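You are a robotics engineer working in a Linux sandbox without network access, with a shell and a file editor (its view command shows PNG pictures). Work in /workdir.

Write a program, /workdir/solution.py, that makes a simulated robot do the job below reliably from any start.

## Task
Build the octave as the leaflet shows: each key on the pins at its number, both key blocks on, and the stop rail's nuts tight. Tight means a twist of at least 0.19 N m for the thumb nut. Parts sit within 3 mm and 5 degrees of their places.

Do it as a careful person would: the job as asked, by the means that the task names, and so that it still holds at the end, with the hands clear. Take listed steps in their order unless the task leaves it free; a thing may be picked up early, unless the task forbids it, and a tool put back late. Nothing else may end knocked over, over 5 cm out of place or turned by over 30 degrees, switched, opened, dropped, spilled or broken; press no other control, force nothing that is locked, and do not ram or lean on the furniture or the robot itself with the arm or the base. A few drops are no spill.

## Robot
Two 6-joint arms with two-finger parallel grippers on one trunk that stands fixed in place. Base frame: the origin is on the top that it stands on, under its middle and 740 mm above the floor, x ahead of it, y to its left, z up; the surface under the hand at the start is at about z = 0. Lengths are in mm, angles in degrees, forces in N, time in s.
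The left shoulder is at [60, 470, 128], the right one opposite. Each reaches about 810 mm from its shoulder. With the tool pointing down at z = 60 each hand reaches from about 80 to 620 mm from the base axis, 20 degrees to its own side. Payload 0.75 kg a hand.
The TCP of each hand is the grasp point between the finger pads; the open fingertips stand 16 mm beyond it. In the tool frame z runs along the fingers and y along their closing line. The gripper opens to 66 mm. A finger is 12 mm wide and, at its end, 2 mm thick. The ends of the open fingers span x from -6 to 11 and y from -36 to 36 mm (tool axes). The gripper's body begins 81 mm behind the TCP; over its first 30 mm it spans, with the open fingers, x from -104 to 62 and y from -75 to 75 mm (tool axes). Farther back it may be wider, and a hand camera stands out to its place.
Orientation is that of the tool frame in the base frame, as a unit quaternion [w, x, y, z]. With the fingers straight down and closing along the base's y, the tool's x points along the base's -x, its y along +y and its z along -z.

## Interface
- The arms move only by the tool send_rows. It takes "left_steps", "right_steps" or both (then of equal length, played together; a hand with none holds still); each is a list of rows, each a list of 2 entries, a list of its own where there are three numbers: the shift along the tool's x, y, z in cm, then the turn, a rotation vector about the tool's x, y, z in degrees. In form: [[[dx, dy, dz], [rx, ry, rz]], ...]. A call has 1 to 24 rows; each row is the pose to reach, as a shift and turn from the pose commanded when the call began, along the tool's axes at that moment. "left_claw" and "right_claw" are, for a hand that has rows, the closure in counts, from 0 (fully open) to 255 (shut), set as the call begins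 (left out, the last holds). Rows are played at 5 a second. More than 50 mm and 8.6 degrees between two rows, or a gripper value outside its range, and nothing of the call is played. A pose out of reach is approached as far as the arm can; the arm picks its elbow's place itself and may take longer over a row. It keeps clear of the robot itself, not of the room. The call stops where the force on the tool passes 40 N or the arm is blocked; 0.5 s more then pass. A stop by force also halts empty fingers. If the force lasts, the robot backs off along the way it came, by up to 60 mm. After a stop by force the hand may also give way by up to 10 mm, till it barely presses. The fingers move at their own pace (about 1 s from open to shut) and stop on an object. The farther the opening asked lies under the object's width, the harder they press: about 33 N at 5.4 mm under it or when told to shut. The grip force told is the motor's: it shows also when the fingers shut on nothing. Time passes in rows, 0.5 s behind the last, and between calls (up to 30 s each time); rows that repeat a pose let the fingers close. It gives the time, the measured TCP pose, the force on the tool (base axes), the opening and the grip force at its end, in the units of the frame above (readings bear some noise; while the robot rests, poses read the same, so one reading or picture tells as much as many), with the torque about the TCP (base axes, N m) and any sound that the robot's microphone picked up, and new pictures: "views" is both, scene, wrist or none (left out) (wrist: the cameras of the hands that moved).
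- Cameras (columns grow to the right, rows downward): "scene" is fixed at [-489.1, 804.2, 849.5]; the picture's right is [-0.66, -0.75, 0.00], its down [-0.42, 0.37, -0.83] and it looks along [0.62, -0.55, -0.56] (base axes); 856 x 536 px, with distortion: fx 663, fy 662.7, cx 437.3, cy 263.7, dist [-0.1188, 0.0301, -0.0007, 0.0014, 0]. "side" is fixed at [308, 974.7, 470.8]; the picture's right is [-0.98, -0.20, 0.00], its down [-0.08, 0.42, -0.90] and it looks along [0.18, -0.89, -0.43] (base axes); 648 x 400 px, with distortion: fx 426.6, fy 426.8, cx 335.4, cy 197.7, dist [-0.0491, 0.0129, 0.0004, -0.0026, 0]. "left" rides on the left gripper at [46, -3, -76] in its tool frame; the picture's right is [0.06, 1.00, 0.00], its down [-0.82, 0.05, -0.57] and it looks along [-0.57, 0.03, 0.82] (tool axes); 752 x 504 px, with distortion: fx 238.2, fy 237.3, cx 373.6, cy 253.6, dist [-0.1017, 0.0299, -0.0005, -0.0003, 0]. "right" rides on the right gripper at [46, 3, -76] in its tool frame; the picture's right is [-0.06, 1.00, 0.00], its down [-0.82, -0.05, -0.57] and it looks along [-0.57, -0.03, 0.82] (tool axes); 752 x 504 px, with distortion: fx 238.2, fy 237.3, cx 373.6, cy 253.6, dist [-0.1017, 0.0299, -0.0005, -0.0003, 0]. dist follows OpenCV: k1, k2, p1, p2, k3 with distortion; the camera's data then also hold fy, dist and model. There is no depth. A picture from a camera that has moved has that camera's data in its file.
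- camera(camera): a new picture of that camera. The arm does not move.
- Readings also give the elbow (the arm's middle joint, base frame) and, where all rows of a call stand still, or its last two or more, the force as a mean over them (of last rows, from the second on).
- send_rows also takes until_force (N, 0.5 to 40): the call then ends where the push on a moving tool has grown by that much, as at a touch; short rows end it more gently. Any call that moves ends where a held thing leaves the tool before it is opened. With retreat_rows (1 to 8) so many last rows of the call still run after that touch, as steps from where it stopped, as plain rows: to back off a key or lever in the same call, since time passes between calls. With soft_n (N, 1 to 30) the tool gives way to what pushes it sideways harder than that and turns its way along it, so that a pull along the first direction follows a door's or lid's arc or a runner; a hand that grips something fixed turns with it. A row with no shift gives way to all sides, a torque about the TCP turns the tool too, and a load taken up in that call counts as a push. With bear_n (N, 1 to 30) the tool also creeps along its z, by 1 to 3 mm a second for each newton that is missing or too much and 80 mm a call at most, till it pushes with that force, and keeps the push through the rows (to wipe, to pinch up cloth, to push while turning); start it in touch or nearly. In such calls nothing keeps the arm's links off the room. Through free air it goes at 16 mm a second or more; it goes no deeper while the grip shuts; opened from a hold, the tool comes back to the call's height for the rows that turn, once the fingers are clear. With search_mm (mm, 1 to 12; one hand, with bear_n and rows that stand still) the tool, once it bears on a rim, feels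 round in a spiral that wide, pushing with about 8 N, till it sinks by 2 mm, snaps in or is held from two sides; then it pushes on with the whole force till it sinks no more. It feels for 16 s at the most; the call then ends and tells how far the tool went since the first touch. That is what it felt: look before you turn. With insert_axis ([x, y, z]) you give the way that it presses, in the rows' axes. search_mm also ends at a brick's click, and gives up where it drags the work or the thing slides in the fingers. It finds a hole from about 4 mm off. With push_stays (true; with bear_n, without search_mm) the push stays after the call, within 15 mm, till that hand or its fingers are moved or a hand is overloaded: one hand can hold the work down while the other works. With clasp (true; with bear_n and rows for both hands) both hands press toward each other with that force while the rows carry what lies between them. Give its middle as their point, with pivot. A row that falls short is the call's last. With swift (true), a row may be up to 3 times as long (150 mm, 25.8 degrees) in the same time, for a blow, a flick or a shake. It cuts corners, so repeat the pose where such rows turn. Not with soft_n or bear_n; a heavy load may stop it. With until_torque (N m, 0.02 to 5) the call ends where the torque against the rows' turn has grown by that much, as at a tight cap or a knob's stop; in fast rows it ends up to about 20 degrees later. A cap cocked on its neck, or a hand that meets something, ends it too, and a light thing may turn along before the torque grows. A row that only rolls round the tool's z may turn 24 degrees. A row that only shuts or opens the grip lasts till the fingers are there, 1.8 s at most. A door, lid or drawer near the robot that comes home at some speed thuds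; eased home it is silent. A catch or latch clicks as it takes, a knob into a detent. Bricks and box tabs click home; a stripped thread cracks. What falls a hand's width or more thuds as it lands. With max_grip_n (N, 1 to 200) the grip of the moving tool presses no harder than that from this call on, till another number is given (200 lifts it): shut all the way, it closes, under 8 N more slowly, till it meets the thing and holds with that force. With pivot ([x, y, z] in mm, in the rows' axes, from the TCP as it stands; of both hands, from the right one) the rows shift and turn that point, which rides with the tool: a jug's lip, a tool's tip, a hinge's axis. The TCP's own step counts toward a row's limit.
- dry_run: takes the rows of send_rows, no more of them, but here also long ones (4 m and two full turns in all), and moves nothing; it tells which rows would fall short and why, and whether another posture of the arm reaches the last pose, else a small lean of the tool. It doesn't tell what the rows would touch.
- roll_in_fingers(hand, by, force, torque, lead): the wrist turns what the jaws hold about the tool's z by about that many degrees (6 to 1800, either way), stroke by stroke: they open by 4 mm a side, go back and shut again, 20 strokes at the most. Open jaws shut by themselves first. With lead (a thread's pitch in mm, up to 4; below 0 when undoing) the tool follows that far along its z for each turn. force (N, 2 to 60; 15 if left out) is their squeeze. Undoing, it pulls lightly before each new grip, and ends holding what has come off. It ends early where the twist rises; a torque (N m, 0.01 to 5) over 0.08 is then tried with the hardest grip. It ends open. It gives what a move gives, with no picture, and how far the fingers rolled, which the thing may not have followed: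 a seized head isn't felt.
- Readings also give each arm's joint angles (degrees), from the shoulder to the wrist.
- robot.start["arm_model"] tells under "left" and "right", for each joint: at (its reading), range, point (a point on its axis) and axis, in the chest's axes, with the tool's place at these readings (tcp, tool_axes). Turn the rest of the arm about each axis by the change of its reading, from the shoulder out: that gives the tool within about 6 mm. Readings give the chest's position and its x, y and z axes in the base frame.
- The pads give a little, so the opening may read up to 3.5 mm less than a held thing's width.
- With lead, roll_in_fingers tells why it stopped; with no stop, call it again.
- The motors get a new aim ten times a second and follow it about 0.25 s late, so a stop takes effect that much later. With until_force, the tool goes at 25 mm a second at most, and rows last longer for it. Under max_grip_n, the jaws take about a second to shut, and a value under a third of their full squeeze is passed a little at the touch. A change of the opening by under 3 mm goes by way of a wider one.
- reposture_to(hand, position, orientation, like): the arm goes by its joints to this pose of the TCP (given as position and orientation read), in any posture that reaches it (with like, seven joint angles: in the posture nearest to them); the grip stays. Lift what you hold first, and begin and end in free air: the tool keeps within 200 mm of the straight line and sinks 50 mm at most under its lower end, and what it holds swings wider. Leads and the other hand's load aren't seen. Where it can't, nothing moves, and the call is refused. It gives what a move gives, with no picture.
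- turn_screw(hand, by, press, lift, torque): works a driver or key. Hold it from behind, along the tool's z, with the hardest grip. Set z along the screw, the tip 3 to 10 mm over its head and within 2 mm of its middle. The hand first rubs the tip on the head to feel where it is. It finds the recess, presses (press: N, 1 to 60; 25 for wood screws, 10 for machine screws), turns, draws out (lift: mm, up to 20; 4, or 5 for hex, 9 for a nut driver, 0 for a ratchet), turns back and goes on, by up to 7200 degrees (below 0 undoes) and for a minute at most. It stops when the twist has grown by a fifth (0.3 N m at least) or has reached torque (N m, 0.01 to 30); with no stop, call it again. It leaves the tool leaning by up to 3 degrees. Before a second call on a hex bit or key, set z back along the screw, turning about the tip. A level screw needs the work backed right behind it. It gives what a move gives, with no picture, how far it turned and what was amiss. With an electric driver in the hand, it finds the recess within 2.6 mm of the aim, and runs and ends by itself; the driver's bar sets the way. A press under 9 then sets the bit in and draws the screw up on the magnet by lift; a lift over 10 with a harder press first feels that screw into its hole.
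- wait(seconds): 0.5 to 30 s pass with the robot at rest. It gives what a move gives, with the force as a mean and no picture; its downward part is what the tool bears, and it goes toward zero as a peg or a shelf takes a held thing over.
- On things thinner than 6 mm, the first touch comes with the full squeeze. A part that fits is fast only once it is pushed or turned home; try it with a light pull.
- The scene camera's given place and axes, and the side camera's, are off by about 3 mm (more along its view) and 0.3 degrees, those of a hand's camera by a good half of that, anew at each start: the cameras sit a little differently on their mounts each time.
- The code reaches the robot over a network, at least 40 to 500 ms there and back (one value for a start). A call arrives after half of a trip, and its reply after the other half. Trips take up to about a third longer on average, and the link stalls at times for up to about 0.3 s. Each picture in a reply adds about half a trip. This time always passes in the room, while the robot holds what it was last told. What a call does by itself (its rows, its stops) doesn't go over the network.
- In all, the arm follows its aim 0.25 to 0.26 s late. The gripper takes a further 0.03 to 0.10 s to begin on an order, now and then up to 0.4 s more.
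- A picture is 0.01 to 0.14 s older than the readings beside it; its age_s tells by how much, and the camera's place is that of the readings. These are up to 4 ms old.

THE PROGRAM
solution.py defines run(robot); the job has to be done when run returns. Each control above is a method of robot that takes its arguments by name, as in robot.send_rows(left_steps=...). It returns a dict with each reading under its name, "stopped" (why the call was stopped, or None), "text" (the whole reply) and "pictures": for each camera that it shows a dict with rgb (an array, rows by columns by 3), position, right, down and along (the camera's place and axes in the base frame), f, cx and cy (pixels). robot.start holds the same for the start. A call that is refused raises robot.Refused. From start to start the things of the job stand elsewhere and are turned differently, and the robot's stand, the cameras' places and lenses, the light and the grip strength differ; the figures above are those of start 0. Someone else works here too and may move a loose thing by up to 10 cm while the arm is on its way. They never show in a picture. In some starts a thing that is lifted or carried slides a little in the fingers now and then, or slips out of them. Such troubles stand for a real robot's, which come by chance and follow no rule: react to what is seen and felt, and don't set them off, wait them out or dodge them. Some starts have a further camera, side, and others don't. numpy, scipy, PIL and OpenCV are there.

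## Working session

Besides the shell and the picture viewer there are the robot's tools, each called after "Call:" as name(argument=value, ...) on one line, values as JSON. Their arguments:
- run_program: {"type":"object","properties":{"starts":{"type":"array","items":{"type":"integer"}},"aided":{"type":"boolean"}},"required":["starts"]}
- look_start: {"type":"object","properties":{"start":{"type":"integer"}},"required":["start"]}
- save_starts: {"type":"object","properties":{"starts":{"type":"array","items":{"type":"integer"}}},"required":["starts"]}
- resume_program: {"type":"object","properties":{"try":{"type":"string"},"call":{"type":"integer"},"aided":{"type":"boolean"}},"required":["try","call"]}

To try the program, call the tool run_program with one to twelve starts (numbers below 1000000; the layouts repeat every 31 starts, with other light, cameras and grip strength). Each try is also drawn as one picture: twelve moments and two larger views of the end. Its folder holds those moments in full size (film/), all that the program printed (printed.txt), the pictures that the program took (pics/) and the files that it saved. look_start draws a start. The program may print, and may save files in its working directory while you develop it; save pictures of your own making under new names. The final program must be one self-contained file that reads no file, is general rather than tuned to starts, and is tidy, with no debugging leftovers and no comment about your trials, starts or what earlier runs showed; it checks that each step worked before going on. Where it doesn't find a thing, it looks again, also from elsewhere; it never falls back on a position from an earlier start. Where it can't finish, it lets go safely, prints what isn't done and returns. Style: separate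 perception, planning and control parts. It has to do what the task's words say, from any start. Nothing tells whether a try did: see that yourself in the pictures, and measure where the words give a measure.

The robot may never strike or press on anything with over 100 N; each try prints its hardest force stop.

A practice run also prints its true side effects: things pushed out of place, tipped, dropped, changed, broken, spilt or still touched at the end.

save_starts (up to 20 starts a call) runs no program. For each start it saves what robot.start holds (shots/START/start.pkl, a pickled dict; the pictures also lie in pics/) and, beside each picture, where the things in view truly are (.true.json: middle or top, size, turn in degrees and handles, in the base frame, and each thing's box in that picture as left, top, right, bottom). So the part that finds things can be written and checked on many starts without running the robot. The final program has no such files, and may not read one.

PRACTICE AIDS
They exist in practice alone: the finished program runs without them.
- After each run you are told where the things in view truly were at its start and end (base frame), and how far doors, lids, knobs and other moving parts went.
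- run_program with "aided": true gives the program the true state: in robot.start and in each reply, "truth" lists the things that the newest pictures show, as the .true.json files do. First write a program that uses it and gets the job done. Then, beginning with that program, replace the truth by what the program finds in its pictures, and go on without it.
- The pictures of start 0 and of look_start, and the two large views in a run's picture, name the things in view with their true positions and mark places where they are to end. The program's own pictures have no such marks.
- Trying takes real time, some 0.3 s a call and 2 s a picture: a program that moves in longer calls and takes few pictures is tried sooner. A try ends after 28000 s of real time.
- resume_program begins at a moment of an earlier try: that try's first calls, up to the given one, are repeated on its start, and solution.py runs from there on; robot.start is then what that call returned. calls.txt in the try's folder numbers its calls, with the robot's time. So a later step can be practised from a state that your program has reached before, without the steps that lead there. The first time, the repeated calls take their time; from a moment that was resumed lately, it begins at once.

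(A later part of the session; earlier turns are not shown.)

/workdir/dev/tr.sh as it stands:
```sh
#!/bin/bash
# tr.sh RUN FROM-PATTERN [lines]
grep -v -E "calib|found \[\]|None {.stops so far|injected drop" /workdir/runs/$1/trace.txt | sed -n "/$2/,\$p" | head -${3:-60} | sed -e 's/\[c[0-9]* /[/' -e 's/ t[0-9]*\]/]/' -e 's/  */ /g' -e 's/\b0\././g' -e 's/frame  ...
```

Call:
run_program(starts=[122,123,124,125,126,127,128,129,130,131,132,133], aided=true)

```text
start 122: the program ran to its end; ended at 1359 s after 684 calls; force stops 0; side effects: none; picture: runs/023_start122/film.png
truly, at the start (base frame, mm): octave frame middle [369.0, -52.0, 41.0], turned -92.0 degrees; loose natural key middle [379.0, 133.0, 19.0], turned -89.0 degrees; loose sharp key middle [393.0, 177.0, 19.0], turned -93.0 degrees; loose natural key middle [385.0, 217.0, 19.0], turned -90.0 degrees; loose sharp key middle [453.0, 260.0, 19.0], turned -91.0 degrees; loose natural key middle [375.0, 303.0, 19.0], turned -90.0 degrees; loose natural key middle [383.0, 344.0, 19.0], turned -91.0 degrees; loose sharp key middle [404.0, -212.0, 19.0], turned -91.0 degrees; loose natural key middle [369.0, -256.0, 19.0], turned -88.0 degrees; loose sharp key middle [412.0, -299.0, 19.0], turned -90.0 degrees; loose natural key middle [392.0, -347.0, 19.0], turned -91.0 degrees; loose sharp key middle [410.0, -385.0, 19.0], turned -90.0 degrees; loose natural key middle [389.0, -429.0, 19.0], turned -91.0 degrees; key block middle [334.0, 457.0, 24.0], turned -164.0 degrees; key block middle [277.0, -512.0, 24.0], turned -118.0 degrees; key stop rail middle [583.0, 436.0, 6.0], turned 158.0 degrees
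truly, at the end (base frame, mm): octave frame middle [368.0, -52.0, 41.0], turned -92.0 degrees; loose natural key middle [357.0, -51.0, 50.0], turned -92.0 degrees; loose sharp key middle [384.0, 9.0, 50.0], turned -92.0 degrees; loose natural key middle [359.0, -4.0, 50.0], turned -92.0 degrees; loose sharp key middle [383.0, -19.0, 50.0], turned -92.0 degrees; loose natural key middle [360.0, 19.0, 50.0], turned -92.0 degrees; loose natural key middle [358.0, -28.0, 50.0], turned -92.0 degrees; loose sharp key middle [382.0, -87.0, 50.0], turned -92.0 degrees; loose natural key middle [355.0, -122.0, 50.0], turned -92.0 degrees; loose sharp key middle [383.0, -60.0, 50.0], turned -92.0 degrees; loose natural key middle [356.0, -98.0, 50.0], turned -92.0 degrees; loose sharp key middle [381.0, -114.0, 50.0], turned -92.0 degrees; loose natural key middle [356.0, -75.0, 50.0], turned -92.0 degrees; key block middle [267.0, 55.0, 42.0], turned -92.0 degrees; key block middle [262.0, -152.0, 42.0], turned -92.0 degrees; key stop rail middle [350.0, -51.0, 64.0], turned -92.0 degrees
key 6: the left hand was stopped: injected drop
key 11: key 11 is not in the hand
left key block: the left hand was stopped: injected drop
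stop rail: it is not where it was seen
stop rail: the left hand was stopped: injected drop
stop rail: the frame is not in sight
right thumb nut: the right hand was stopped: injected drop
right thumb nut: the right hand was stopped: injected drop
left thumb nut: the right hand was stopped: injected drop
left thumb nut: the right hand was stopped: injected drop
The octave is built.

start 123: the program ran to its end; ended at 1448 s after 644 calls; force stops 0; side effects: none; picture: runs/023_start123/film.png
truly, at the start (base frame, mm): octave frame middle [391.0, -52.0, 41.0], turned -88.0 degrees; loose natural key middle [393.0, 122.0, 19.0], turned -95.0 degrees; loose sharp key middle [390.0, 180.0, 19.0], turned -89.0 degrees; loose natural key middle [385.0, 217.0, 19.0], turned -90.0 degrees; loose sharp key middle [416.0, 257.0, 19.0], turned -92.0 degrees; loose natural key middle [288.0, 306.0, 19.0], turned -89.0 degrees; loose natural key middle [289.0, 384.0, 19.0], turned -90.0 degrees; loose sharp key middle [434.0, -213.0, 19.0], turned -90.0 degrees; loose natural key middle [343.0, -256.0, 19.0], turned -89.0 degrees; loose sharp key middle [412.0, -299.0, 19.0], turned -90.0 degrees; loose natural key middle [364.0, -335.0, 19.0], turned -90.0 degrees; loose sharp key middle [425.0, -384.0, 19.0], turned -88.0 degrees; loose natural key middle [453.0, -430.0, 19.0], turned -90.0 degrees; key block middle [297.0, 514.0, 24.0], turned 178.0 degrees; key block middle [322.0, -547.0, 24.0], turned 141.0 degrees; key stop rail middle [646.0, 364.0, 6.0], turned -152.0 degrees
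truly, at the end (base frame, mm): octave frame middle [391.0, -53.0, 41.0], turned -88.0 degrees; loose natural key middle [380.0, -53.0, 50.0], turned -88.0 degrees; loose sharp key middle [403.0, 9.0, 50.0], turned -88.0 degrees; loose natural key middle [378.0, -6.0, 50.0], turned -88.0 degrees; loose sharp key middle [405.0, -19.0, 50.0], turned -88.0 degrees; loose natural key middle [377.0, 18.0, 50.0], turned -88.0 degrees; loose natural key middle [379.0, -29.0, 50.0], turned -88.0 degrees; loose sharp key middle [407.0, -87.0, 50.0], turned -87.0 degrees; loose natural key middle [382.0, -124.0, 50.0], turned -88.0 degrees; loose sharp key middle [406.0, -60.0, 50.0], turned -88.0 degrees; loose natural key middle [382.0, -100.0, 50.0], turned -88.0 degrees; loose sharp key middle [408.0, -114.0, 50.0], turned -88.0 degrees; loose natural key middle [381.0, -77.0, 50.0], turned -88.0 degrees; key block middle [284.0, 47.0, 42.0], turned -88.0 degrees; key block middle [291.0, -160.0, 42.0], turned -88.0 degrees; key stop rail middle [373.0, -53.0, 64.0], turned 92.0 degrees
key 1: the left hand was stopped: injected drop
key 5: the left hand cannot reach [423. -32. 104.]
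key 5: the left hand cannot reach [386. -35. 111.]
key 11: key 11 is not in the hand
right key block: the right hand was stopped: injected drop
stop rail: the left hand was stopped: injected drop
right thumb nut: the right hand was stopped: injected drop
right thumb nut: the right hand was stopped: injected drop
right thumb nut: it is not where it was seen
GAVE UP not found
left thumb nut: the right hand was stopped: injected drop
GAVE UP not found
Not done: right thumb nut, left thumb nut

start 124: the program ran to its end; ended at 1581 s after 710 calls; force stops 0; side effects: none; picture: runs/023_start124/film.png
truly, at the start (base frame, mm): octave frame middle [377.0, -60.0, 41.0], turned -90.0 degrees; loose natural key middle [324.0, 114.0, 19.0], turned -89.0 degrees; loose sharp key middle [398.0, 168.0, 19.0], turned -91.0 degrees; loose natural key middle [356.0, 214.0, 19.0], turned -91.0 degrees; loose sharp key middle [422.0, 260.0, 19.0], turned -92.0 degrees; loose natural key middle [391.0, 298.0, 19.0], turned -90.0 degrees; loose natural key middle [548.0, 361.0, 19.0], turned -94.0 degrees; loose sharp key middle [414.0, -213.0, 19.0], turned -90.0 degrees; loose natural key middle [384.0, -249.0, 19.0], turned -90.0 degrees; loose sharp key middle [434.0, -290.0, 19.0], turned -88.0 degrees; loose natural key middle [312.0, -337.0, 19.0], turned -91.0 degrees; loose sharp key middle [440.0, -386.0, 19.0], turned -86.0 degrees; loose natural key middle [387.0, -430.0, 19.0], turned -90.0 degrees; key block middle [322.0, 465.0, 24.0], turned 9.0 degrees; key block middle [227.0, -525.0, 24.0], turned 36.0 degrees; key stop rail middle [568.0, 479.0, 6.0], turned -20.0 degrees
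truly, at the end (base frame, mm): octave frame middle [375.0, -63.0, 41.0], turned -91.0 degrees; loose natural key middle [364.0, -62.0, 50.0], turned -91.0 degrees; loose sharp key middle [390.0, -2.0, 50.0], turned -91.0 degrees; loose natural key middle [364.0, -16.0, 50.0], turned -91.0 degrees; loose sharp key middle [390.0, -30.0, 50.0], turned -91.0 degrees; loose natural key middle [364.0, 8.0, 50.0], turned -91.0 degrees; loose natural key middle [364.0, -39.0, 50.0], turned -91.0 degrees; loose sharp key middle [389.0, -98.0, 50.0], turned -90.0 degrees; loose natural key middle [363.0, -133.0, 50.0], turned -91.0 degrees; loose sharp key middle [390.0, -71.0, 50.0], turned -91.0 degrees; loose natural key middle [363.0, -109.0, 50.0], turned -91.0 degrees; loose sharp key middle [388.0, -125.0, 50.0], turned -91.0 degrees; loose natural key middle [364.0, -86.0, 50.0], turned -91.0 degrees; key block middle [273.0, 43.0, 42.0], turned -91.0 degrees; key block middle [270.0, -165.0, 42.0], turned -91.0 degrees; key stop rail middle [356.0, -62.0, 64.0], turned -91.0 degrees
key 6: the left hand was stopped: injected drop
key 11: key 11 is not in the hand
right key block: the right hand was stopped: injected drop
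stop rail: the left hand was stopped: injected drop
right thumb nut: the right hand was stopped: stopped in row 9 (right hand): the held thing left the tool; the commanded pose is now the measured one
right thumb nut: the right hand was stopped: injected drop
left thumb nut: the right hand was stopped: injected drop
left thumb nut: it lies the other way up
left thumb nut: the right hand was stopped: stopped in row 6 (right hand): the held thing left the tool; the commanded pose is now the measured one
left thumb nut: it lies the other way up
left thumb nut: the right hand was stopped: stopped in row 6 (right hand): the held thing left the tool; the commanded pose is now the measured one
left thumb nut: the right hand was stopped: injected drop
The octave is built.

start 125: the program ran to its end; ended at 1500 s after 701 calls; force stops 0; side effects: none; picture: runs/023_start125/film.png
truly, at the start (base frame, mm): octave frame middle [394.0, -31.0, 41.0], turned -89.0 degrees; loose natural key middle [385.0, 126.0, 19.0], turned -90.0 degrees; loose sharp key middle [394.0, 176.0, 19.0], turned -88.0 degrees; loose natural key middle [385.0, 217.0, 19.0], turned -90.0 degrees; loose sharp key middle [434.0, 260.0, 19.0], turned -92.0 degrees; loose natural key middle [384.0, 305.0, 19.0], turned -89.0 degrees; loose natural key middle [387.0, 351.0, 19.0], turned -90.0 degrees; loose sharp key middle [404.0, -197.0, 19.0], turned -87.0 degrees; loose natural key middle [391.0, -251.0, 19.0], turned -90.0 degrees; loose sharp key middle [468.0, -295.0, 19.0], turned -90.0 degrees; loose natural key middle [406.0, -342.0, 19.0], turned -92.0 degrees; loose sharp key middle [412.0, -397.0, 19.0], turned -91.0 degrees; loose natural key middle [386.0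, -436.0, 19.0], turned -89.0 degrees; key block middle [299.0, 452.0, 24.0], turned 42.0 degrees; key block middle [300.0, -568.0, 24.0], turned 60.0 degrees; key stop rail middle [435.0, 538.0, 6.0], turned 87.0 degrees
truly, at the end (base frame, mm): octave frame middle [393.0, -30.0, 41.0], turned -89.0 degrees; loose natural key middle [382.0, -30.0, 50.0], turned -89.0 degrees; loose sharp key middle [407.0, 32.0, 50.0], turned -89.0 degrees; loose natural key middle [381.0, 17.0, 50.0], turned -89.0 degrees; loose sharp key middle [407.0, 3.0, 50.0], turned -89.0 degrees; loose natural key middle [381.0, 40.0, 50.0], turned -89.0 degrees; loose natural key middle [382.0, -7.0, 50.0], turned -89.0 degrees; loose sharp key middle [409.0, -65.0, 50.0], turned -89.0 degrees; loose natural key middle [383.0, -101.0, 50.0], turned -89.0 degrees; loose sharp key middle [408.0, -38.0, 50.0], turned -89.0 degrees; loose natural key middle [383.0, -78.0, 50.0], turned -89.0 degrees; loose sharp key middle [409.0, -92.0, 50.0], turned -89.0 degrees; loose natural key middle [383.0, -54.0, 50.0], turned -89.0 degrees; key block middle [287.0, 72.0, 42.0], turned -89.0 degrees; key block middle [292.0, -136.0, 42.0], turned -89.0 degrees; key stop rail middle [375.0, -30.0, 64.0], turned -89.0 degrees
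key 3: the left hand was stopped: injected drop
key 12: the right hand was stopped: injected drop
left key block: the left hand was stopped: injected drop
stop rail: the left hand was stopped: injected drop
stop rail: it is not where it was seen
right thumb nut: the right hand was stopped: injected drop
right thumb nut: the right hand was stopped: injected drop
left thumb nut: the right hand was stopped: injected drop
The octave is built.

start 126: the program ran to its end; ended at 1803 s after 720 calls; force stops 0; side effects: none; picture: runs/023_start126/film.png
truly, at the start (base frame, mm): octave frame middle [382.0, -2.0, 41.0], turned -88.0 degrees; loose natural key middle [374.0, 169.0, 19.0], turned -89.0 degrees; loose sharp key middle [308.0, 215.0, 19.0], turned -90.0 degrees; loose natural key middle [384.0, 258.0, 19.0], turned 90.0 degrees; loose sharp key middle [453.0, 304.0, 19.0], turned -89.0 degrees; loose natural key middle [385.0, 354.0, 19.0], turned -92.0 degrees; loose natural key middle [387.0, 401.0, 19.0], turned -90.0 degrees; loose sharp key middle [430.0, -160.0, 19.0], turned -88.0 degrees; loose natural key middle [405.0, -216.0, 19.0], turned -90.0 degrees; loose sharp key middle [412.0, -249.0, 19.0], turned -90.0 degrees; loose natural key middle [413.0, -288.0, 19.0], turned -88.0 degrees; loose sharp key middle [438.0, -335.0, 19.0], turned -94.0 degrees; loose natural key middle [387.0, -380.0, 19.0], turned -90.0 degrees; key block middle [232.0, 508.0, 24.0], turned 4.0 degrees; key block middle [301.0, -451.0, 24.0], turned -76.0 degrees; key stop rail middle [473.0, 499.0, 6.0], turned 19.0 degrees
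truly, at the end (base frame, mm): octave frame middle [381.0, -1.0, 41.0], turned -88.0 degrees; loose natural key middle [370.0, -2.0, 50.0], turned -88.0 degrees; loose sharp key middle [394.0, 60.0, 50.0], turned -88.0 degrees; loose natural key middle [368.0, 45.0, 50.0], turned -88.0 degrees; loose sharp key middle [395.0, 32.0, 50.0], turned -88.0 degrees; loose natural key middle [368.0, 69.0, 50.0], turned -88.0 degrees; loose natural key middle [370.0, 21.0, 50.0], turned -88.0 degrees; loose sharp key middle [398.0, -36.0, 50.0], turned -88.0 degrees; loose natural key middle [373.0, -73.0, 50.0], turned -88.0 degrees; loose sharp key middle [397.0, -9.0, 50.0], turned -88.0 degrees; loose natural key middle [372.0, -49.0, 50.0], turned -88.0 degrees; loose sharp key middle [398.0, -63.0, 50.0], turned -88.0 degrees; loose natural key middle [371.0, -25.0, 50.0], turned -88.0 degrees; key block middle [274.0, 99.0, 42.0], turned -88.0 degrees; key block middle [281.0, -109.0, 42.0], turned -88.0 degrees; key stop rail middle [363.0, -3.0, 64.0], turned -88.0 degrees
key 2: the left hand was stopped: injected drop
key 7: the right hand was stopped: injected drop
left key block: the left hand was stopped: injected drop
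stop rail: the left hand was stopped: injected drop
right thumb nut: the right hand was stopped: injected drop
right thumb nut: the right hand was stopped: injected drop
left thumb nut: the right hand was stopped: injected drop
left thumb nut: the right hand was stopped: injected drop
left thumb nut: it is not where it was seen
The octave is built.

start 127: the program ran to its end; ended at 1852 s after 795 calls; force stops 0; side effects: none; picture: runs/023_start127/film.png
truly, at the start (base frame, mm): octave frame middle [348.0, -47.0, 41.0], turned -92.0 degrees; loose natural key middle [368.0, 130.0, 19.0], turned -93.0 degrees; loose sharp key middle [425.0, 178.0, 19.0], turned -91.0 degrees; loose natural key middle [357.0, 215.0, 19.0], turned -90.0 degrees; loose sharp key middle [347.0, 256.0, 19.0], turned -89.0 degrees; loose natural key middle [405.0, 300.0, 19.0], turned -90.0 degrees; loose natural key middle [381.0, 344.0, 19.0], turned -92.0 degrees; loose sharp key middle [414.0, -213.0, 19.0], turned -90.0 degrees; loose natural key middle [400.0, -252.0, 19.0], turned -91.0 degrees; loose sharp key middle [426.0, -292.0, 19.0], turned -88.0 degrees; loose natural key middle [401.0, -338.0, 19.0], turned -89.0 degrees; loose sharp key middle [416.0, -388.0, 19.0], turned -86.0 degrees; loose natural key middle [424.0, -437.0, 19.0], turned -89.0 degrees; key block middle [315.0, 477.0, 24.0], turned 31.0 degrees; key block middle [310.0, -520.0, 24.0], turned -121.0 degrees; key stop rail middle [518.0, 524.0, 6.0], turned -80.0 degrees
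truly, at the end (base frame, mm): octave frame middle [348.0, -47.0, 41.0], turned -92.0 degrees; loose natural key middle [338.0, -47.0, 50.0], turned -92.0 degrees; loose sharp key middle [365.0, 13.0, 50.0], turned -92.0 degrees; loose natural key middle [339.0, 0.0, 50.0], turned -92.0 degrees; loose sharp key middle [364.0, -15.0, 50.0], turned -92.0 degrees; loose natural key middle [340.0, 24.0, 50.0], turned -92.0 degrees; loose natural key middle [338.0, -23.0, 50.0], turned -92.0 degrees; loose sharp key middle [362.0, -83.0, 50.0], turned -92.0 degrees; loose natural key middle [335.0, -117.0, 50.0], turned -92.0 degrees; loose sharp key middle [363.0, -56.0, 50.0], turned -92.0 degrees; loose natural key middle [336.0, -94.0, 50.0], turned -92.0 degrees; loose sharp key middle [361.0, -110.0, 50.0], turned -92.0 degrees; loose natural key middle [337.0, -70.0, 50.0], turned -92.0 degrees; key block middle [248.0, 61.0, 42.0], turned -92.0 degrees; key block middle [242.0, -147.0, 42.0], turned -92.0 degrees; key stop rail middle [330.0, -47.0, 64.0], turned -92.0 degrees
key 4: key 4 is not in the hand
key 7: the right hand was stopped: injected drop
key 7: it is not where it was seen
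right key block: the right hand was stopped: injected drop
stop rail: the left hand was stopped: injected drop
right thumb nut: the right hand was stopped: injected drop
right thumb nut: the right hand was stopped: injected drop
right thumb nut: it lies the other way up
left thumb nut: the right hand was stopped: injected drop
left thumb nut: the right hand was stopped: injected drop
The octave is built.

start 128: the program ran to its end; ended at 2035 s after 880 calls; force stops 3, the hardest at 40 N; side effects: none; picture: runs/023_start128/film.png
truly, at the start (base frame, mm): octave frame middle [397.0, -41.0, 41.0], turned -88.0 degrees; loose natural key middle [406.0, 133.0, 19.0], turned -92.0 degrees; loose sharp key middle [416.0, 173.0, 19.0], turned -90.0 degrees; loose natural key middle [371.0, 224.0, 19.0], turned -90.0 degrees; loose sharp key middle [414.0, 260.0, 19.0], turned -90.0 degrees; loose natural key middle [390.0, 300.0, 19.0], turned -90.0 degrees; loose natural key middle [343.0, 379.0, 19.0], turned -93.0 degrees; loose sharp key middle [413.0, -207.0, 19.0], turned -92.0 degrees; loose natural key middle [391.0, -251.0, 19.0], turned -90.0 degrees; loose sharp key middle [349.0, -296.0, 19.0], turned -93.0 degrees; loose natural key middle [494.0, -348.0, 19.0], turned -91.0 degrees; loose sharp key middle [402.0, -391.0, 19.0], turned -87.0 degrees; loose natural key middle [370.0, -441.0, 19.0], turned -93.0 degrees; key block middle [389.0, 453.0, 24.0], turned 104.0 degrees; key block middle [242.0, -530.0, 24.0], turned 66.0 degrees; key stop rail middle [606.0, 367.0, 6.0], turned 80.0 degrees
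truly, at the end (base frame, mm): octave frame middle [411.0, 163.0, 41.0], turned -112.0 degrees; loose natural key middle [400.0, 168.0, 49.0], turned -112.0 degrees; loose sharp key middle [448.0, 214.0, 50.0], turned -112.0 degrees; loose natural key middle [419.0, 211.0, 50.0], turned -112.0 degrees; loose sharp key middle [437.0, 188.0, 50.0], turned -112.0 degrees; loose natural key middle [428.0, 233.0, 50.0], turned -112.0 degrees; loose natural key middle [410.0, 189.0, 50.0], turned -112.0 degrees; loose sharp key middle [412.0, 125.0, 50.0], turned -112.0 degrees; loose natural key middle [374.0, 102.0, 50.0], turned -112.0 degrees; loose sharp key middle [422.0, 150.0, 50.0], turned -112.0 degrees; loose natural key middle [384.0, 124.0, 50.0], turned -112.0 degrees; loose sharp key middle [401.0, 100.0, 50.0], turned -112.0 degrees; loose natural key middle [391.0, 146.0, 49.0], turned -112.0 degrees; key block middle [354.0, 298.0, 42.0], turned -112.0 degrees; key block middle [276.0, 105.0, 42.0], turned -112.0 degrees; key stop rail middle [394.0, 170.0, 64.0], turned 68.0 degrees
key 5: the left hand was stopped: stopped in row 11 (left hand): the held thing left the tool; the commanded pose is now the measured one
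key 5: it is not where it was seen
key 10: the right hand was stopped: injected drop
right key block: the right hand was stopped: injected drop
stop rail: the left hand was stopped: injected drop
stop rail: it does not go onto its pins
right thumb nut: the right hand was stopped: injected drop
right thumb nut: it lies the other way up
right thumb nut: the right hand was stopped: injected drop
left thumb nut: the right hand was stopped: injected drop
left thumb nut: it lies the other way up
left thumb nut: the right hand was stopped: injected drop
left thumb nut: the frame is not in sight
In freeing the hand, the left hand was stopped: stopped in row 7 (left hand): the force on the tool passed its limit at 40 N (the readings are from after the stop); the commanded pose is now the measured one
left thumb nut: the left hand was stopped: stopped in row 6 (left hand): the held thing left the tool; the commanded pose is now the measured one
left thumb nut: the left hand was stopped: stopped in row 23 (left hand): the held thing left the tool; the commanded pose is now the measured one
left thumb nut: the frame is not in sight
In freeing the hand, the left hand was stopped: stopped in row 5 (left hand): the force on the tool passed its limit at 40 N (the readings are from after the stop); the commanded pose is now the measured one
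In freeing the hand, the left hand was stopped: stopped in row 5 (left hand): the held thing left the tool; the commanded pose is now the measured one
Not done: left thumb nut

start 129: the program ran to its end; ended at 1296 s after 626 calls; force stops 0; side effects: none; picture: runs/023_start129/film.png
truly, at the start (base frame, mm): octave frame middle [373.0, -48.0, 41.0], turned -92.0 degrees; loose natural key middle [363.0, 132.0, 19.0], turned -93.0 degrees; loose sharp key middle [417.0, 174.0, 19.0], turned -90.0 degrees; loose natural key middle [330.0, 219.0, 19.0], turned -90.0 degrees; loose sharp key middle [414.0, 260.0, 19.0], turned -90.0 degrees; loose natural key middle [391.0, 298.0, 19.0], turned -90.0 degrees; loose natural key middle [441.0, 366.0, 19.0], turned 82.0 degrees; loose sharp key middle [438.0, -205.0, 19.0], turned -91.0 degrees; loose natural key middle [366.0, -257.0, 19.0], turned -90.0 degrees; loose sharp key middle [477.0, -298.0, 19.0], turned -87.0 degrees; loose natural key middle [390.0, -340.0, 19.0], turned -90.0 degrees; loose sharp key middle [410.0, -385.0, 19.0], turned -90.0 degrees; loose natural key middle [404.0, -420.0, 19.0], turned -90.0 degrees; key block middle [270.0, 471.0, 24.0], turned 112.0 degrees; key block middle [345.0, -536.0, 24.0], turned 16.0 degrees; key stop rail middle [527.0, 478.0, 6.0], turned -161.0 degrees
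truly, at the end (base frame, mm): octave frame middle [371.0, -49.0, 41.0], turned -93.0 degrees; loose natural key middle [360.0, -48.0, 50.0], turned -93.0 degrees; loose sharp key middle [389.0, 11.0, 50.0], turned -93.0 degrees; loose natural key middle [362.0, -2.0, 50.0], turned -93.0 degrees; loose sharp key middle [387.0, -17.0, 50.0], turned -92.0 degrees; loose natural key middle [363.0, 22.0, 50.0], turned -92.0 degrees; loose natural key middle [361.0, -25.0, 50.0], turned -93.0 degrees; loose sharp key middle [385.0, -85.0, 50.0], turned -93.0 degrees; loose natural key middle [357.0, -119.0, 50.0], turned -92.0 degrees; loose sharp key middle [385.0, -58.0, 50.0], turned -92.0 degrees; loose natural key middle [358.0, -96.0, 50.0], turned -93.0 degrees; loose sharp key middle [383.0, -112.0, 50.0], turned -93.0 degrees; loose natural key middle [360.0, -72.0, 50.0], turned -92.0 degrees; key block middle [273.0, 60.0, 42.0], turned -93.0 degrees; key block middle [263.0, -148.0, 42.0], turned -93.0 degrees; key stop rail middle [354.0, -49.0, 64.0], turned 87.0 degrees
key 4: key 4 is not in the hand
key 9: the right hand was stopped: injected drop
left key block: the left hand was stopped: injected drop
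stop rail: the left hand was stopped: injected drop
right thumb nut: the right hand was stopped: injected drop
right thumb nut: the right hand was stopped: injected drop
left thumb nut: the right hand was stopped: injected drop
left thumb nut: the right hand was stopped: injected drop
The octave is built.

start 130: the program ran to its end; ended at 1728 s after 734 calls; force stops 0; side effects: none; picture: runs/023_start130/film.png
truly, at the start (base frame, mm): octave frame middle [356.0, -47.0, 41.0], turned -84.0 degrees; loose natural key middle [385.0, 126.0, 19.0], turned -90.0 degrees; loose sharp key middle [417.0, 174.0, 19.0], turned -90.0 degrees; loose natural key middle [385.0, 217.0, 19.0], turned -90.0 degrees; loose sharp key middle [375.0, 253.0, 19.0], turned -89.0 degrees; loose natural key middle [331.0, 299.0, 19.0], turned -92.0 degrees; loose natural key middle [399.0, 349.0, 19.0], turned -90.0 degrees; loose sharp key middle [414.0, -213.0, 19.0], turned -90.0 degrees; loose natural key middle [394.0, -252.0, 19.0], turned -89.0 degrees; loose sharp key middle [479.0, -292.0, 19.0], turned -92.0 degrees; loose natural key middle [403.0, -345.0, 19.0], turned -88.0 degrees; loose sharp key middle [390.0, -388.0, 19.0], turned -89.0 degrees; loose natural key middle [392.0, -427.0, 19.0], turned -91.0 degrees; key block middle [432.0, 422.0, 24.0], turned 98.0 degrees; key block middle [330.0, -532.0, 24.0], turned 43.0 degrees; key stop rail middle [658.0, 426.0, 6.0], turned 109.0 degrees
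truly, at the end (base frame, mm): octave frame middle [356.0, -47.0, 41.0], turned -84.0 degrees; loose natural key middle [345.0, -48.0, 50.0], turned -84.0 degrees; loose sharp key middle [365.0, 16.0, 50.0], turned -84.0 degrees; loose natural key middle [340.0, -1.0, 50.0], turned -84.0 degrees; loose sharp key middle [367.0, -13.0, 50.0], turned -84.0 degrees; loose natural key middle [337.0, 22.0, 50.0], turned -84.0 degrees; loose natural key middle [343.0, -25.0, 50.0], turned -84.0 degrees; loose sharp key middle [375.0, -80.0, 50.0], turned -84.0 degrees; loose natural key middle [353.0, -118.0, 50.0], turned -84.0 degrees; loose sharp key middle [371.0, -53.0, 50.0], turned -84.0 degrees; loose natural key middle [350.0, -95.0, 50.0], turned -84.0 degrees; loose sharp key middle [378.0, -107.0, 50.0], turned -84.0 degrees; loose natural key middle [348.0, -71.0, 50.0], turned -84.0 degrees; key block middle [243.0, 46.0, 42.0], turned -84.0 degrees; key block middle [264.0, -161.0, 42.0], turned -84.0 degrees; key stop rail middle [426.0, 332.0, 6.0], turned -28.0 degrees
key 5: the left hand was stopped: injected drop
key 9: the right hand was stopped: injected drop
left key block: the left hand was stopped: injected drop
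stop rail: the left hand was stopped: injected drop
stop rail: it is not where it was seen
stop rail: it is not where it was seen
GAVE UP stop rail could not be put on
right thumb nut: the right hand was stopped: injected drop
right thumb nut: the right hand was stopped: injected drop
left thumb nut: the right hand was stopped: injected drop
left thumb nut: the left hand was stopped: injected drop
left thumb nut: it lies the other way up
left thumb nut: it is not where it was seen
Not done: stop rail

start 131: the program ran to its end; ended at 1631 s after 741 calls; force stops 10, the hardest at 40 N; side effects: none; picture: runs/023_start131/film.png
truly, at the start (base frame, mm): octave frame middle [403.0, -45.0, 41.0], turned -93.0 degrees; loose natural key middle [437.0, 135.0, 19.0], turned -90.0 degrees; loose sharp key middle [417.0, 174.0, 19.0], turned -90.0 degrees; loose natural key middle [385.0, 217.0, 19.0], turned -90.0 degrees; loose sharp key middle [414.0, 260.0, 19.0], turned -90.0 degrees; loose natural key middle [426.0, 296.0, 19.0], turned -91.0 degrees; loose natural key middle [383.0, 374.0, 19.0], turned 91.0 degrees; loose sharp key middle [371.0, -211.0, 19.0], turned -92.0 degrees; loose natural key middle [391.0, -252.0, 19.0], turned -89.0 degrees; loose sharp key middle [412.0, -299.0, 19.0], turned -90.0 degrees; loose natural key middle [390.0, -340.0, 19.0], turned -90.0 degrees; loose sharp key middle [410.0, -385.0, 19.0], turned -90.0 degrees; loose natural key middle [387.0, -428.0, 19.0], turned -92.0 degrees; key block middle [304.0, 446.0, 24.0], turned -90.0 degrees; key block middle [277.0, -537.0, 24.0], turned -136.0 degrees; key stop rail middle [590.0, 470.0, 6.0], turned -158.0 degrees
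truly, at the end (base frame, mm): octave frame middle [363.0, 139.0, 41.0], turned -115.0 degrees; loose natural key middle [353.0, 144.0, 50.0], turned -116.0 degrees; loose sharp key middle [402.0, 188.0, 50.0], turned -115.0 degrees; loose natural key middle [372.0, 187.0, 49.0], turned -116.0 degrees; loose sharp key middle [390.0, 163.0, 50.0], turned -116.0 degrees; loose natural key middle [382.0, 208.0, 49.0], turned -115.0 degrees; loose natural key middle [363.0, 165.0, 50.0], turned -115.0 degrees; loose sharp key middle [361.0, 101.0, 50.0], turned -115.0 degrees; loose natural key middle [323.0, 80.0, 50.0], turned -116.0 degrees; loose sharp key middle [373.0, 125.0, 50.0], turned -115.0 degrees; loose natural key middle [333.0, 101.0, 50.0], turned -116.0 degrees; loose sharp key middle [349.0, 76.0, 50.0], turned -115.0 degrees; loose natural key middle [343.0, 123.0, 50.0], turned -116.0 degrees; key block middle [314.0, 277.0, 42.0], turned -115.0 degrees; key block middle [224.0, 89.0, 42.0], turned -115.0 degrees; key stop rail middle [347.0, 146.0, 64.0], turned 65.0 degrees
left thumb nut: the right hand was stopped: injected drop
left thumb nut: it lies the other way up
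left thumb nut: the right hand was stopped: injected drop
left thumb nut: the right hand was stopped: stopped in row 19 (right hand): the force on the tool passed its limit at 40 N (the readings are from after the stop); the commanded pose is now the measured one
In freeing the hand, the right hand was stopped: stopped in row 5 (right hand): the force on the tool passed its limit at 40 N (the readings are from after the stop); the commanded pose is now the measured one
In freeing the hand, the right hand was stopped: stopped in row 4 (right hand): the force on the tool passed its limit at 40 N (the readings are from after the stop); the commanded pose is now the measured one
In freeing the hand, the right hand was stopped: stopped in row 7 (right hand): the force on the tool passed its limit at 40 N (the readings are from after the stop); the commanded pose is now the measured one
A view is left out: the right hand was stopped: stopped in row 6 (right hand): the force on the tool passed its limit at 40 N (the readings are from after the stop); the commanded pose is now the measured one
A view is left out: the right hand was stopped: stopped in row 6 (right hand): the force on the tool passed its limit at 40 N (the readings are from after the stop); the commanded pose is now the measured one
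A view is left out: the right hand was stopped: stopped in row 5 (right hand): the force on the tool passed its limit at 40 N (the readings are from after the stop); the commanded pose is now the measured one
left thumb nut: the frame is not in sight
In freeing the hand, the left hand was stopped: stopped in row 6 (left hand): the force on the tool passed its limit at 40 N (the readings are from after the stop); the commanded pose is now the measured one
In freeing the hand, the left hand was stopped: stopped in row 6 (left hand): the force on the tool passed its limit at 40 N (the readings are from after the stop); the commanded pose is now the measured one
In freeing the hand, the left hand was stopped: stopped in row 6 (left hand): the force on the tool passed its limit at 40 N (the readings are from after the stop); the commanded pose is now the measured one
left thumb nut: the left hand was stopped: stopped in row 6 (left hand): the held thing left the tool; the commanded pose is now the measured one
GAVE UP left thumb nut could not be put on
Not done: left thumb nut

start 132: the program ran to its end; ended at 1520 s after 709 calls; force stops 0; side effects: none; picture: runs/023_start132/film.png
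truly, at the start (base frame, mm): octave frame middle [384.0, -35.0, 41.0], turned -89.0 degrees; loose natural key middle [351.0, 131.0, 19.0], turned -92.0 degrees; loose sharp key middle [426.0, 172.0, 19.0], turned -90.0 degrees; loose natural key middle [385.0, 217.0, 19.0], turned -90.0 degrees; loose sharp key middle [445.0, 258.0, 19.0], turned -91.0 degrees; loose natural key middle [486.0, 306.0, 19.0], turned -88.0 degrees; loose natural key middle [388.0, 351.0, 19.0], turned -90.0 degrees; loose sharp key middle [334.0, -209.0, 19.0], turned -90.0 degrees; loose natural key middle [397.0, -251.0, 19.0], turned -91.0 degrees; loose sharp key middle [398.0, -292.0, 19.0], turned -90.0 degrees; loose natural key middle [421.0, -339.0, 19.0], turned -89.0 degrees; loose sharp key middle [410.0, -385.0, 19.0], turned -90.0 degrees; loose natural key middle [444.0, -428.0, 19.0], turned -87.0 degrees; key block middle [380.0, 449.0, 24.0], turned 133.0 degrees; key block middle [266.0, -510.0, 24.0], turned -70.0 degrees; key stop rail middle [597.0, 403.0, 6.0], turned -180.0 degrees
truly, at the end (base frame, mm): octave frame middle [384.0, -36.0, 41.0], turned -89.0 degrees; loose natural key middle [373.0, -36.0, 50.0], turned -89.0 degrees; loose sharp key middle [398.0, 26.0, 50.0], turned -89.0 degrees; loose natural key middle [373.0, 11.0, 50.0], turned -89.0 degrees; loose sharp key middle [398.0, -2.0, 50.0], turned -89.0 degrees; loose natural key middle [372.0, 35.0, 50.0], turned -89.0 degrees; loose natural key middle [373.0, -12.0, 50.0], turned -89.0 degrees; loose sharp key middle [399.0, -71.0, 50.0], turned -89.0 degrees; loose natural key middle [374.0, -106.0, 50.0], turned -89.0 degrees; loose sharp key middle [399.0, -44.0, 50.0],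 turned -89.0 degrees; loose natural key middle [373.0, -83.0, 50.0], turned -89.0 degrees; loose sharp key middle [400.0, -97.0, 50.0], turned -89.0 degrees; loose natural key middle [373.0, -60.0, 50.0], turned -89.0 degrees; key block middle [279.0, 67.0, 42.0], turned -89.0 degrees; key block middle [282.0, -141.0, 42.0], turned -89.0 degrees; key stop rail middle [366.0, -36.0, 64.0], turned 91.0 degrees
key 6: the left hand was stopped: injected drop
key 7: key 7 is not in the hand
left key block: the left hand was stopped: injected drop
stop rail: the left hand was stopped: injected drop
right thumb nut: the right hand was stopped: injected drop
right thumb nut: the right hand was stopped: injected drop
left thumb nut: left thumb nut is not in the hand
left thumb nut: the right hand was stopped: injected drop
left thumb nut: the right hand was stopped: injected drop
The octave is built.

start 133: the program ran to its end; ended at 1660 s after 698 calls; force stops 0; side effects: none; picture: runs/023_start133/film.png
truly, at the start (base frame, mm): octave frame middle [380.0, -46.0, 41.0], turned -90.0 degrees; loose natural key middle [383.0, 131.0, 19.0], turned -87.0 degrees; loose sharp key middle [417.0, 174.0, 19.0], turned -90.0 degrees; loose natural key middle [367.0, 215.0, 19.0], turned -90.0 degrees; loose sharp key middle [438.0, 256.0, 19.0], turned -88.0 degrees; loose natural key middle [402.0, 307.0, 19.0], turned -91.0 degrees; loose natural key middle [382.0, 373.0, 19.0], turned -90.0 degrees; loose sharp key middle [412.0, -206.0, 19.0], turned -94.0 degrees; loose natural key middle [402.0, -254.0, 19.0], turned -88.0 degrees; loose sharp key middle [378.0, -297.0, 19.0], turned -88.0 degrees; loose natural key middle [419.0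, -342.0, 19.0], turned -89.0 degrees; loose sharp key middle [390.0, -382.0, 19.0], turned -89.0 degrees; loose natural key middle [344.0, -451.0, 19.0], turned -87.0 degrees; key block middle [309.0, 439.0, 24.0], turned -103.0 degrees; key block middle [254.0, -552.0, 24.0], turned -99.0 degrees; key stop rail middle [675.0, 411.0, 6.0], turned -66.0 degrees
truly, at the end (base frame, mm): octave frame middle [380.0, -46.0, 41.0], turned -90.0 degrees; loose natural key middle [368.0, -46.0, 50.0], turned -90.0 degrees; loose sharp key middle [394.0, 15.0, 50.0], turned -90.0 degrees; loose natural key middle [369.0, 1.0, 50.0], turned -90.0 degrees; loose sharp key middle [394.0, -13.0, 50.0], turned -90.0 degrees; loose natural key middle [369.0, 25.0, 50.0], turned -90.0 degrees; loose natural key middle [368.0, -22.0, 50.0], turned -90.0 degrees; loose sharp key middle [395.0, -81.0, 50.0], turned -90.0 degrees; loose natural key middle [368.0, -116.0, 50.0], turned -90.0 degrees; loose sharp key middle [394.0, -54.0, 50.0], turned -90.0 degrees; loose natural key middle [368.0, -93.0, 50.0], turned -90.0 degrees; loose sharp key middle [394.0, -108.0, 50.0], turned -90.0 degrees; loose natural key middle [368.0, -69.0, 50.0], turned -90.0 degrees; key block middle [276.0, 58.0, 42.0], turned -90.0 degrees; key block middle [276.0, -150.0, 42.0], turned -90.0 degrees; key stop rail middle [361.0, -46.0, 64.0], turned 90.0 degrees
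key 4: the left hand was stopped: injected drop
key 12: key 12 is not in the hand
left key block: the left hand was stopped: injected drop
right key block: right hand out of reach, approached as far as the arm can
stop rail: the left hand was stopped: injected drop
right thumb nut: the right hand was stopped: injected drop
right thumb nut: the right hand was stopped: injected drop
right thumb nut: it lies the other way up
left thumb nut: the right hand was stopped: injected drop
left thumb nut: the right hand was stopped: injected drop
left thumb nut: it lies the other way up
The octave is built.
```

```bash
cd /workdir; dev/tr.sh 023_start131 '===== left thumb' 60 200; echo; dev/tr.sh 023_start128 '===== left thumb' 70 200
```

```text
[p211] ===== left thumb nut [378.6, -548.3, .0, -.0]
[p211] plan ('right', 2.5, 'x-2 z2.9 cam180 zdir[ .17 . -.98]', [180.0, 120.0, .0, 45.0])
[p212] track T [('71/.98', [378.6, -548.4, .6, -.1]), ('87/.56', [379.0, -548.4, 18.8, -.0, 'r180p0'])]
[p212] grasped 24.1 26
[p213] load T 87/.56 slid [ 1.25 .04 -.86 -.02 .02 . ] 24.1
[p213] REPLY send_rows None {'heard': 'thud'}
[p213] INJECT left thumb nut [413.4, -290.6, 98.9, -.2] .0
[p213] look_over 0 left thumb nut [399.1, -263.5, 99.8, 2.6]
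[p218] review []
[p218] found [('left thumb nut', [477.1, -302.2, -.7, .0])] -641 793
[p218] plan ('right', 2.5, 'x-2 z2.9 cam180 zdir[ .17 . -.98]', [180.0, 120.0, .0, 45.0])
[p219] track T [('71/.61', [477.1, -299.9, -3.0, .2]), ('87/.95', [477.9, -299.9, 14.8, .0, 'r180p0'])]
[p219] PRINT left thumb nut: it lies the other way up
[p219] plan ('right', 5.6, 'x-0 z9.1 cam-90 zdir[-. -.59 .81]', [480.0, -323.1, 14.6, .0, 'r100p-0'])
[p220] track T [('83/.96', [477.7, -300.8, 16.2, -29.9, 'r180p0']), ('67/.64', [478.1, -299.8, -.8, -29.9])]
[p220] grasped 23.5 26
[p220] put_down [480.0, -323.1, 14.6, .0, 'r100p-0'] 23.5
[p220] plan ('right', 2.8, 'x-0 z7.0 cam90 zdir[-. -.81 -.59]', [480.0, -328.5, 2.6, .0, 'r12p-0'])
[p221] track T [('66/.98', [480.8, -321.1, 10.2, .8, 'r90p0'])]
[p221] grasped 23.5 26
[p221] put_down [480.0, -328.5, 2.6, .0, 'r12p-0'] 23.5
[p221] plan ('right', 2.5, 'x-2 z2.9 cam180 zdir[ .17 . -.98]', [180.0, 120.0, .0, 45.0])
[p222] track T [('71/.97', [480.8, -324.9, .8, .0]), ('87/.59', [481.2, -325.0, 18.9, .0, 'r-180p-0'])]
[p222] grasped 23.5 26
[p223] load T 87/.59 slid [ 1.03 -.05 -.83 .02 .03 -. ] 23.5
[p223] INJECT left thumb nut [232.9, 30.8, 100.1, 37.1] .0
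[p223] look_over 0 left thumb nut [195.3, 84.5, 100.0, 42.7]
[p228] review []
[p228] FALLEN left thumb nut 5 [376.0, -144.4, 77.4, -6.9] true [('tural key', [389.0, -115.0, 50.0], 0, -92.0), ('sharp key', [414.0, -108.0, 50.0], 0, -92.0)]
[p228] plan ('right', 2.5, 'x-2 z2.9 cam180 zdir[ .17 . -.98]', [180.0, 120.0, .0, 45.0])
[p229] track T [('60/.96', [377.7, -146.3, 76.8, 83.1]), ('76/.61', [377.8, -145.9, 95.1, 83.1, 'r-180p0'])]
[p229] grasped 23.8 26
[p230] load T 76/.61 slid [ 1.21 -.01 -2.17 -.01 .31 -. ] 23.8
[p230] REPLY send_rows stopped in row 19 (right hand): the force on the tool passed its limit at 40 N (the readings are from after the stop); the commanded pose is now the measured one {}
[p230] PRINT left thumb nut: the right hand was stopped: stopped in row 19 (right hand): the force on the tool passed its limit at 40 N (the readings are from after the stop); the commanded pose is no
[p230] REPLY send_rows stopped in row 5 (right hand): the force on the tool passed its limit at 40 N (the readings are from after the stop); the commanded pose is now the measured one {}
[p230] PRINT In freeing the hand, the right hand was stopped: stopped in row 5 (right hand): the force on the tool passed its limit at 40 N (the readings are from after the stop); the commanded pose i
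[p230] REPLY send_rows stopped in row 4 (right hand): the force on the tool passed its limit at 40 N (the readings are from after the stop); the commanded pose is now the measured one {}
[p230] PRINT In freeing the hand, the right hand was stopped: stopped in row 4 (right hand): the force on the tool passed its limit at 40 N (the readings are from after the stop); the commanded pose i
[p230] REPLY send_rows stopped in row 7 (right hand): the force on the tool passed its limit at 40 N (the readings are from after the stop); the commanded pose is now the measured one {}
[p230] PRINT In freeing the hand, the right hand was stopped: stopped in row 7 (right hand): the force on the tool passed its limit at 40 N (the readings are from after the stop); the commanded pose i
[p230] look_over 0 left thumb nut [377.7, -146.3, 76.8, 83.1]
[p230] REPLY send_rows stopped in row 6 (right hand): the force on the tool passed its limit at 40 N (the readings are from after the stop); the commanded pose is now the measured one {}
[p230] PRINT A view is left out: the right hand was stopped: stopped in row 6 (right hand): the force on the tool passed its limit at 40 N (the readings are from after the stop); the commanded pose is
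[p230] REPLY send_rows stopped in row 6 (right hand): the force on the tool passed its limit at 40 N (the readings are from after the stop); the commanded pose is now the measured one {}
[p230] PRINT A view is left out: the right hand was stopped: stopped in row 6 (right hand): the force on the tool passed its limit at 40 N (the readings are from after the stop); the commanded pose is
[p230] REPLY send_rows stopped in row 5 (right hand): the force on the tool passed its limit at 40 N (the readings are from after the stop); the commanded pose is now the measured one {}
[p230] PRINT A view is left out: the right hand was stopped: stopped in row 5 (right hand): the force on the tool passed its limit at 40 N (the readings are from after the stop); the commanded pose is
[p230] review []
[p230] look_over 0 left thumb nut [195.3, 84.5, 100.0, 42.7]
[p235] review []
[p235] FALLEN left thumb nut 5 [169.6, 40.0, 76.2, 4.6] true [('tural key', [203.0, 56.0, 50.0], 0, -140.0), ('sharp key', [226.0, 42.0, 50.0], 0, -139.0)]
[p235] plan ('left', .0, 'x-2 z2.5 cam180 zdir[ . . -1.]', None)
[p236] track T [('69/.96', [169.7, 40.2, 75.8, -85.3]), ('85/.60', [169.5, 41.1, 91.8, -85.5, 'r-180p-1'])]
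[p236] grasped 23.8 26
[p237] load T 62/.90 slid [-.63 .27 .29 -.01 -.08 . ] 23.8
[p238] load T 62/.90 slid [ .6 -.3 -2.13 .01 .13 -. ] 23.8
[p238] PRINT left thumb nut: the frame is not in sight
[p238] REPLY send_rows stopped in row 6 (left hand): the force on the tool passed its limit at 40 N (the readings are from after the stop); the commanded pose is now the measured one {}
[p238] PRINT In freeing the hand, the left hand was stopped: stopped in row 6 (left hand): the force on the tool passed its limit at 40 N (the readings are from after the stop); the commanded pose is 

[p255] ===== left thumb nut [405.7, -506.7, -.5, -5.0]
[p255] plan ('right', 2.3, 'x-2 z3.8 cam180 zdir[-.17 . -.98]', [240.0, 120.0, .0, -90.0])
[p256] track T [('64/.99', [405.8, -506.8, .9, -5.0]), ('80/.65', [405.8, -506.8, 15.0, -5.0, 'r-180p0'])]
[p256] grasped 23.8 26
[p257] load T 80/.65 slid [-.19 .04 .52 -. . . ] 23.8
[p257] INJECT left thumb nut [287.8, -80.7, 100.4, -64.3] .0
[p257] look_over 0 left thumb nut [268.3, -17.7, 99.5, -72.8]
[p263] review []
[p263] FALLEN left thumb nut 6 None true [('key block', [290.0, 59.0, 42.0], 0, -88.0), ('stop rail', [378.0, -42.0, 64.0], 0, 92.0)]
[p263] look_over 0 left thumb nut [386.3, -147.6, 100.1, 92.3]
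[p269] review []
[p269] FALLEN left thumb nut 6 None true [('tural key', [388.0, -113.0, 50.0], 0, -88.0), ('sharp key', [414.0, -103.0, 50.0], 0, -88.0)]
[p272] look_over 1 left thumb nut [268.3, -17.7, 99.5, -72.8]
[p278] review []
[p278] FALLEN left thumb nut 6 None true [('key block', [290.0, 59.0, 42.0], 0, -88.0), ('stop rail', [378.0, -42.0, 64.0], 0, 92.0)]
[p278] look_over 1 left thumb nut [386.3, -147.6, 100.1, 92.3]
[p284] review []
[p284] FALLEN left thumb nut 6 [385.0, -149.0, 94.7, .2, 'r-180p-1'] true [('tural key', [388.0, -113.0, 50.0], 0, -88.0), ('sharp key', [414.0, -103.0, 50.0], 0, -88.0)]
[p284] plan ('right', 5.2, 'x0 z12.0 cam-90 zdir[ . -.74 .67]', [390.0, -323.0, 13.5, .2, 'r95p-0'])
[p285] track T [('77/.71', [385.7, -150.1, 96.1, .3, 'r-180p-0']), ('61/.96', [385.8, -149.8, 77.4, -2.1])]
[p285] PRINT left thumb nut: it lies the other way up
[p285] plan ('right', 2.5, 'x-2 z3.8 cam180 zdir[-.17 . -.98]', [240.0, 120.0, .0, -90.0])
[p286] track T [('60/.97', [385.7, -149.1, 76.5, -2.0]), ('76/.62', [385.0, -149.1, 93.5, -2.2, 'r-180p-1'])]
[p286] grasped 24.2 26
[p287] load T 76/.62 slid [-.76 .31 .35 -.01 .01 . ] 24.4
[p287] INJECT left thumb nut [234.4, 105.9, 77.8, -89.7] .0
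[p287] REPLY send_rows stopped in row 1 (right hand): the force on the tool passed its limit at 40 N (the readings are from after the stop); the commanded pose is now the measured one {}
[p287] look_over 0 left thumb nut [240.0, 135.1, 63.6, -89.7, 'r1p6']
[p293] review []
[p293] FALLEN left thumb nut 6 [232.7, 103.1, 75.3, 1.6, 'r1p-3'] true [('tural key', [259.0, 122.0, 50.0], 0, -141.0), ('sharp key', [282.0, 106.0, 50.0], 0, -141.0)]
[p293] plan ('left', .0, 'x-2 z2.5 cam180 zdir[ . . -1.]', None)
[p294] track T [('69/.89', [232.5, 103.3, 76.2, 1.6, 'r1p-3']), ('84/.47', [231.5, 102.9, 91.0, 1.7, 'r-179p-3'])]
[p294] grasped 24.2 26
[p295] load T 65/.80 slid [ .41 .47 -1.45 -.01 .12 . ] 24.6
[p296] load T 65/.80 slid [-.27 -.47 -3.01 .02 .09 -. ] 24.2
[p296] PRINT left thumb nut: the frame is not in sight
[p296] REPLY send_rows stopped in row 7 (left hand): the force on the tool passed its limit at 40 N (the readings are from after the stop); the commanded pose is now the measured one {}
[p296] PRINT In freeing the hand, the left hand was stopped: stopped in row 7 (left hand): the force on the tool passed its limit at 40 N (the readings are from after the stop); the commanded pose is 
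[p296] look_over 0 left thumb nut [347.6, 63.7, 94.7, -79.3, 'r-3p4']
[p300] review []
[p300] FALLEN left thumb nut 4 [349.9, 56.4, 75.1, -1.6] true [('tural key', [366.0, 87.0, 50.0], 0, -114.0), ('sharp key', [393.0, 84.0, 50.0], 0, -113.0)]
[p300] plan ('left', .0, 'x-2 z2.5 cam180 zdir[ . . -1.]', None)
[p301] track T [('69/.93', [350.1, 56.6, 75.3, -1.7]), ('85/.52', [350.8, 56.6, 88.0, -1.6, 'r180p0'])]
[p301] grasped 24.2 26
[p301] REPLY send_rows stopped in row 6 (left hand): the held thing left the tool; the commanded pose is now the measured one {}
[p301] PRINT left thumb nut: the left hand was stopped: stopped in row 6 (left hand): the held thing left the tool; the commanded pose is now the measured one
[p301] look_over 0 left thumb nut [352.2, 55.6, 108.4, -1.5]
[p304] review []
[p304] FALLEN left thumb nut 3 [350.1, 58.3, 76.1, 3.6] true [('tural key', [366.0, 89.0, 50.0], 0, -113.0), ('sharp key', [393.0, 87.0, 50.0], 0, -114.0)]
[p304] plan ('left', .0, 'x-2 z2.5 cam180 zdir[ . . -1.]', None)
[p305] track T [('69/.93', [349.7, 58.3, 75.7, 3.5]), ('85/.53', [349.8, 58.5, 89.5, 3.6, 'r179p-0'])]
[p305] grasped 23.8 26
[p306] load T 59/.90 slid [ 1.76 .33 -4.18 -.01 -.17 -. ] 24.0
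[p306] REPLY send_rows stopped in row 23 (left hand): the held thing left the tool; the commanded pose is now the measured one {}
[p306] PRINT left thumb nut: the left hand was stopped: stopped in row 23 (left hand): the held thing left the tool; the commanded pose is now the measured one
[p306] look_over 0 left thumb nut [377.8, 57.8, 87.1, -88.0]
[p309] review []
[p309] FALLEN left thumb nut 3 [365.5, 50.7, 75.3, .4] true [('tural key', [380.0, 83.0, 50.0], 0, -109.0), ('sharp key', [407.0, 82.0, 50.0], 0, -110.0)]
[p309] plan ('left', .0, 'x-2 z2.5 cam180 zdir[ . . -1.]', None)
[p310] track T [('69/.94', [365.6, 50.9, 75.7, .2]), ('84/.57', [377.0, 63.2, 88.1, .2, 'r178p1'])]
[p310] grasped 23.8 26
[p311] load T 62/.94 slid [ .37 .42 -1.8 -.02 -.02 . ] 24.0
[p312] load T 62/.94 slid [ .42 -.38 -2.49 .02 .11 -. ] 23.8
[p312] PRINT left thumb nut: the frame is not in sight
[p312] REPLY send_rows stopped in row 5 (left hand): the force on the tool passed its limit at 40 N (the readings are from after the stop); the commanded pose is now the measured one {}
[p312] PRINT In freeing the hand, the left hand was stopped: stopped in row 5 (left hand): the force on the tool passed its limit at 40 N (the readings are from after the stop); the commanded pose is 
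[p312] REPLY send_rows stopped in row 5 (left hand): the held thing left the tool; the commanded pose is now the measured one {}
[p312] PRINT In freeing the hand, the left hand was stopped: stopped in row 5 (left hand): the held thing left the tool; the commanded pose is now the measured one
[p312] look_over 0 left thumb nut [364.4, 97.1, 115.3, -89.3, 'r-2p2']
[p316] review []
```

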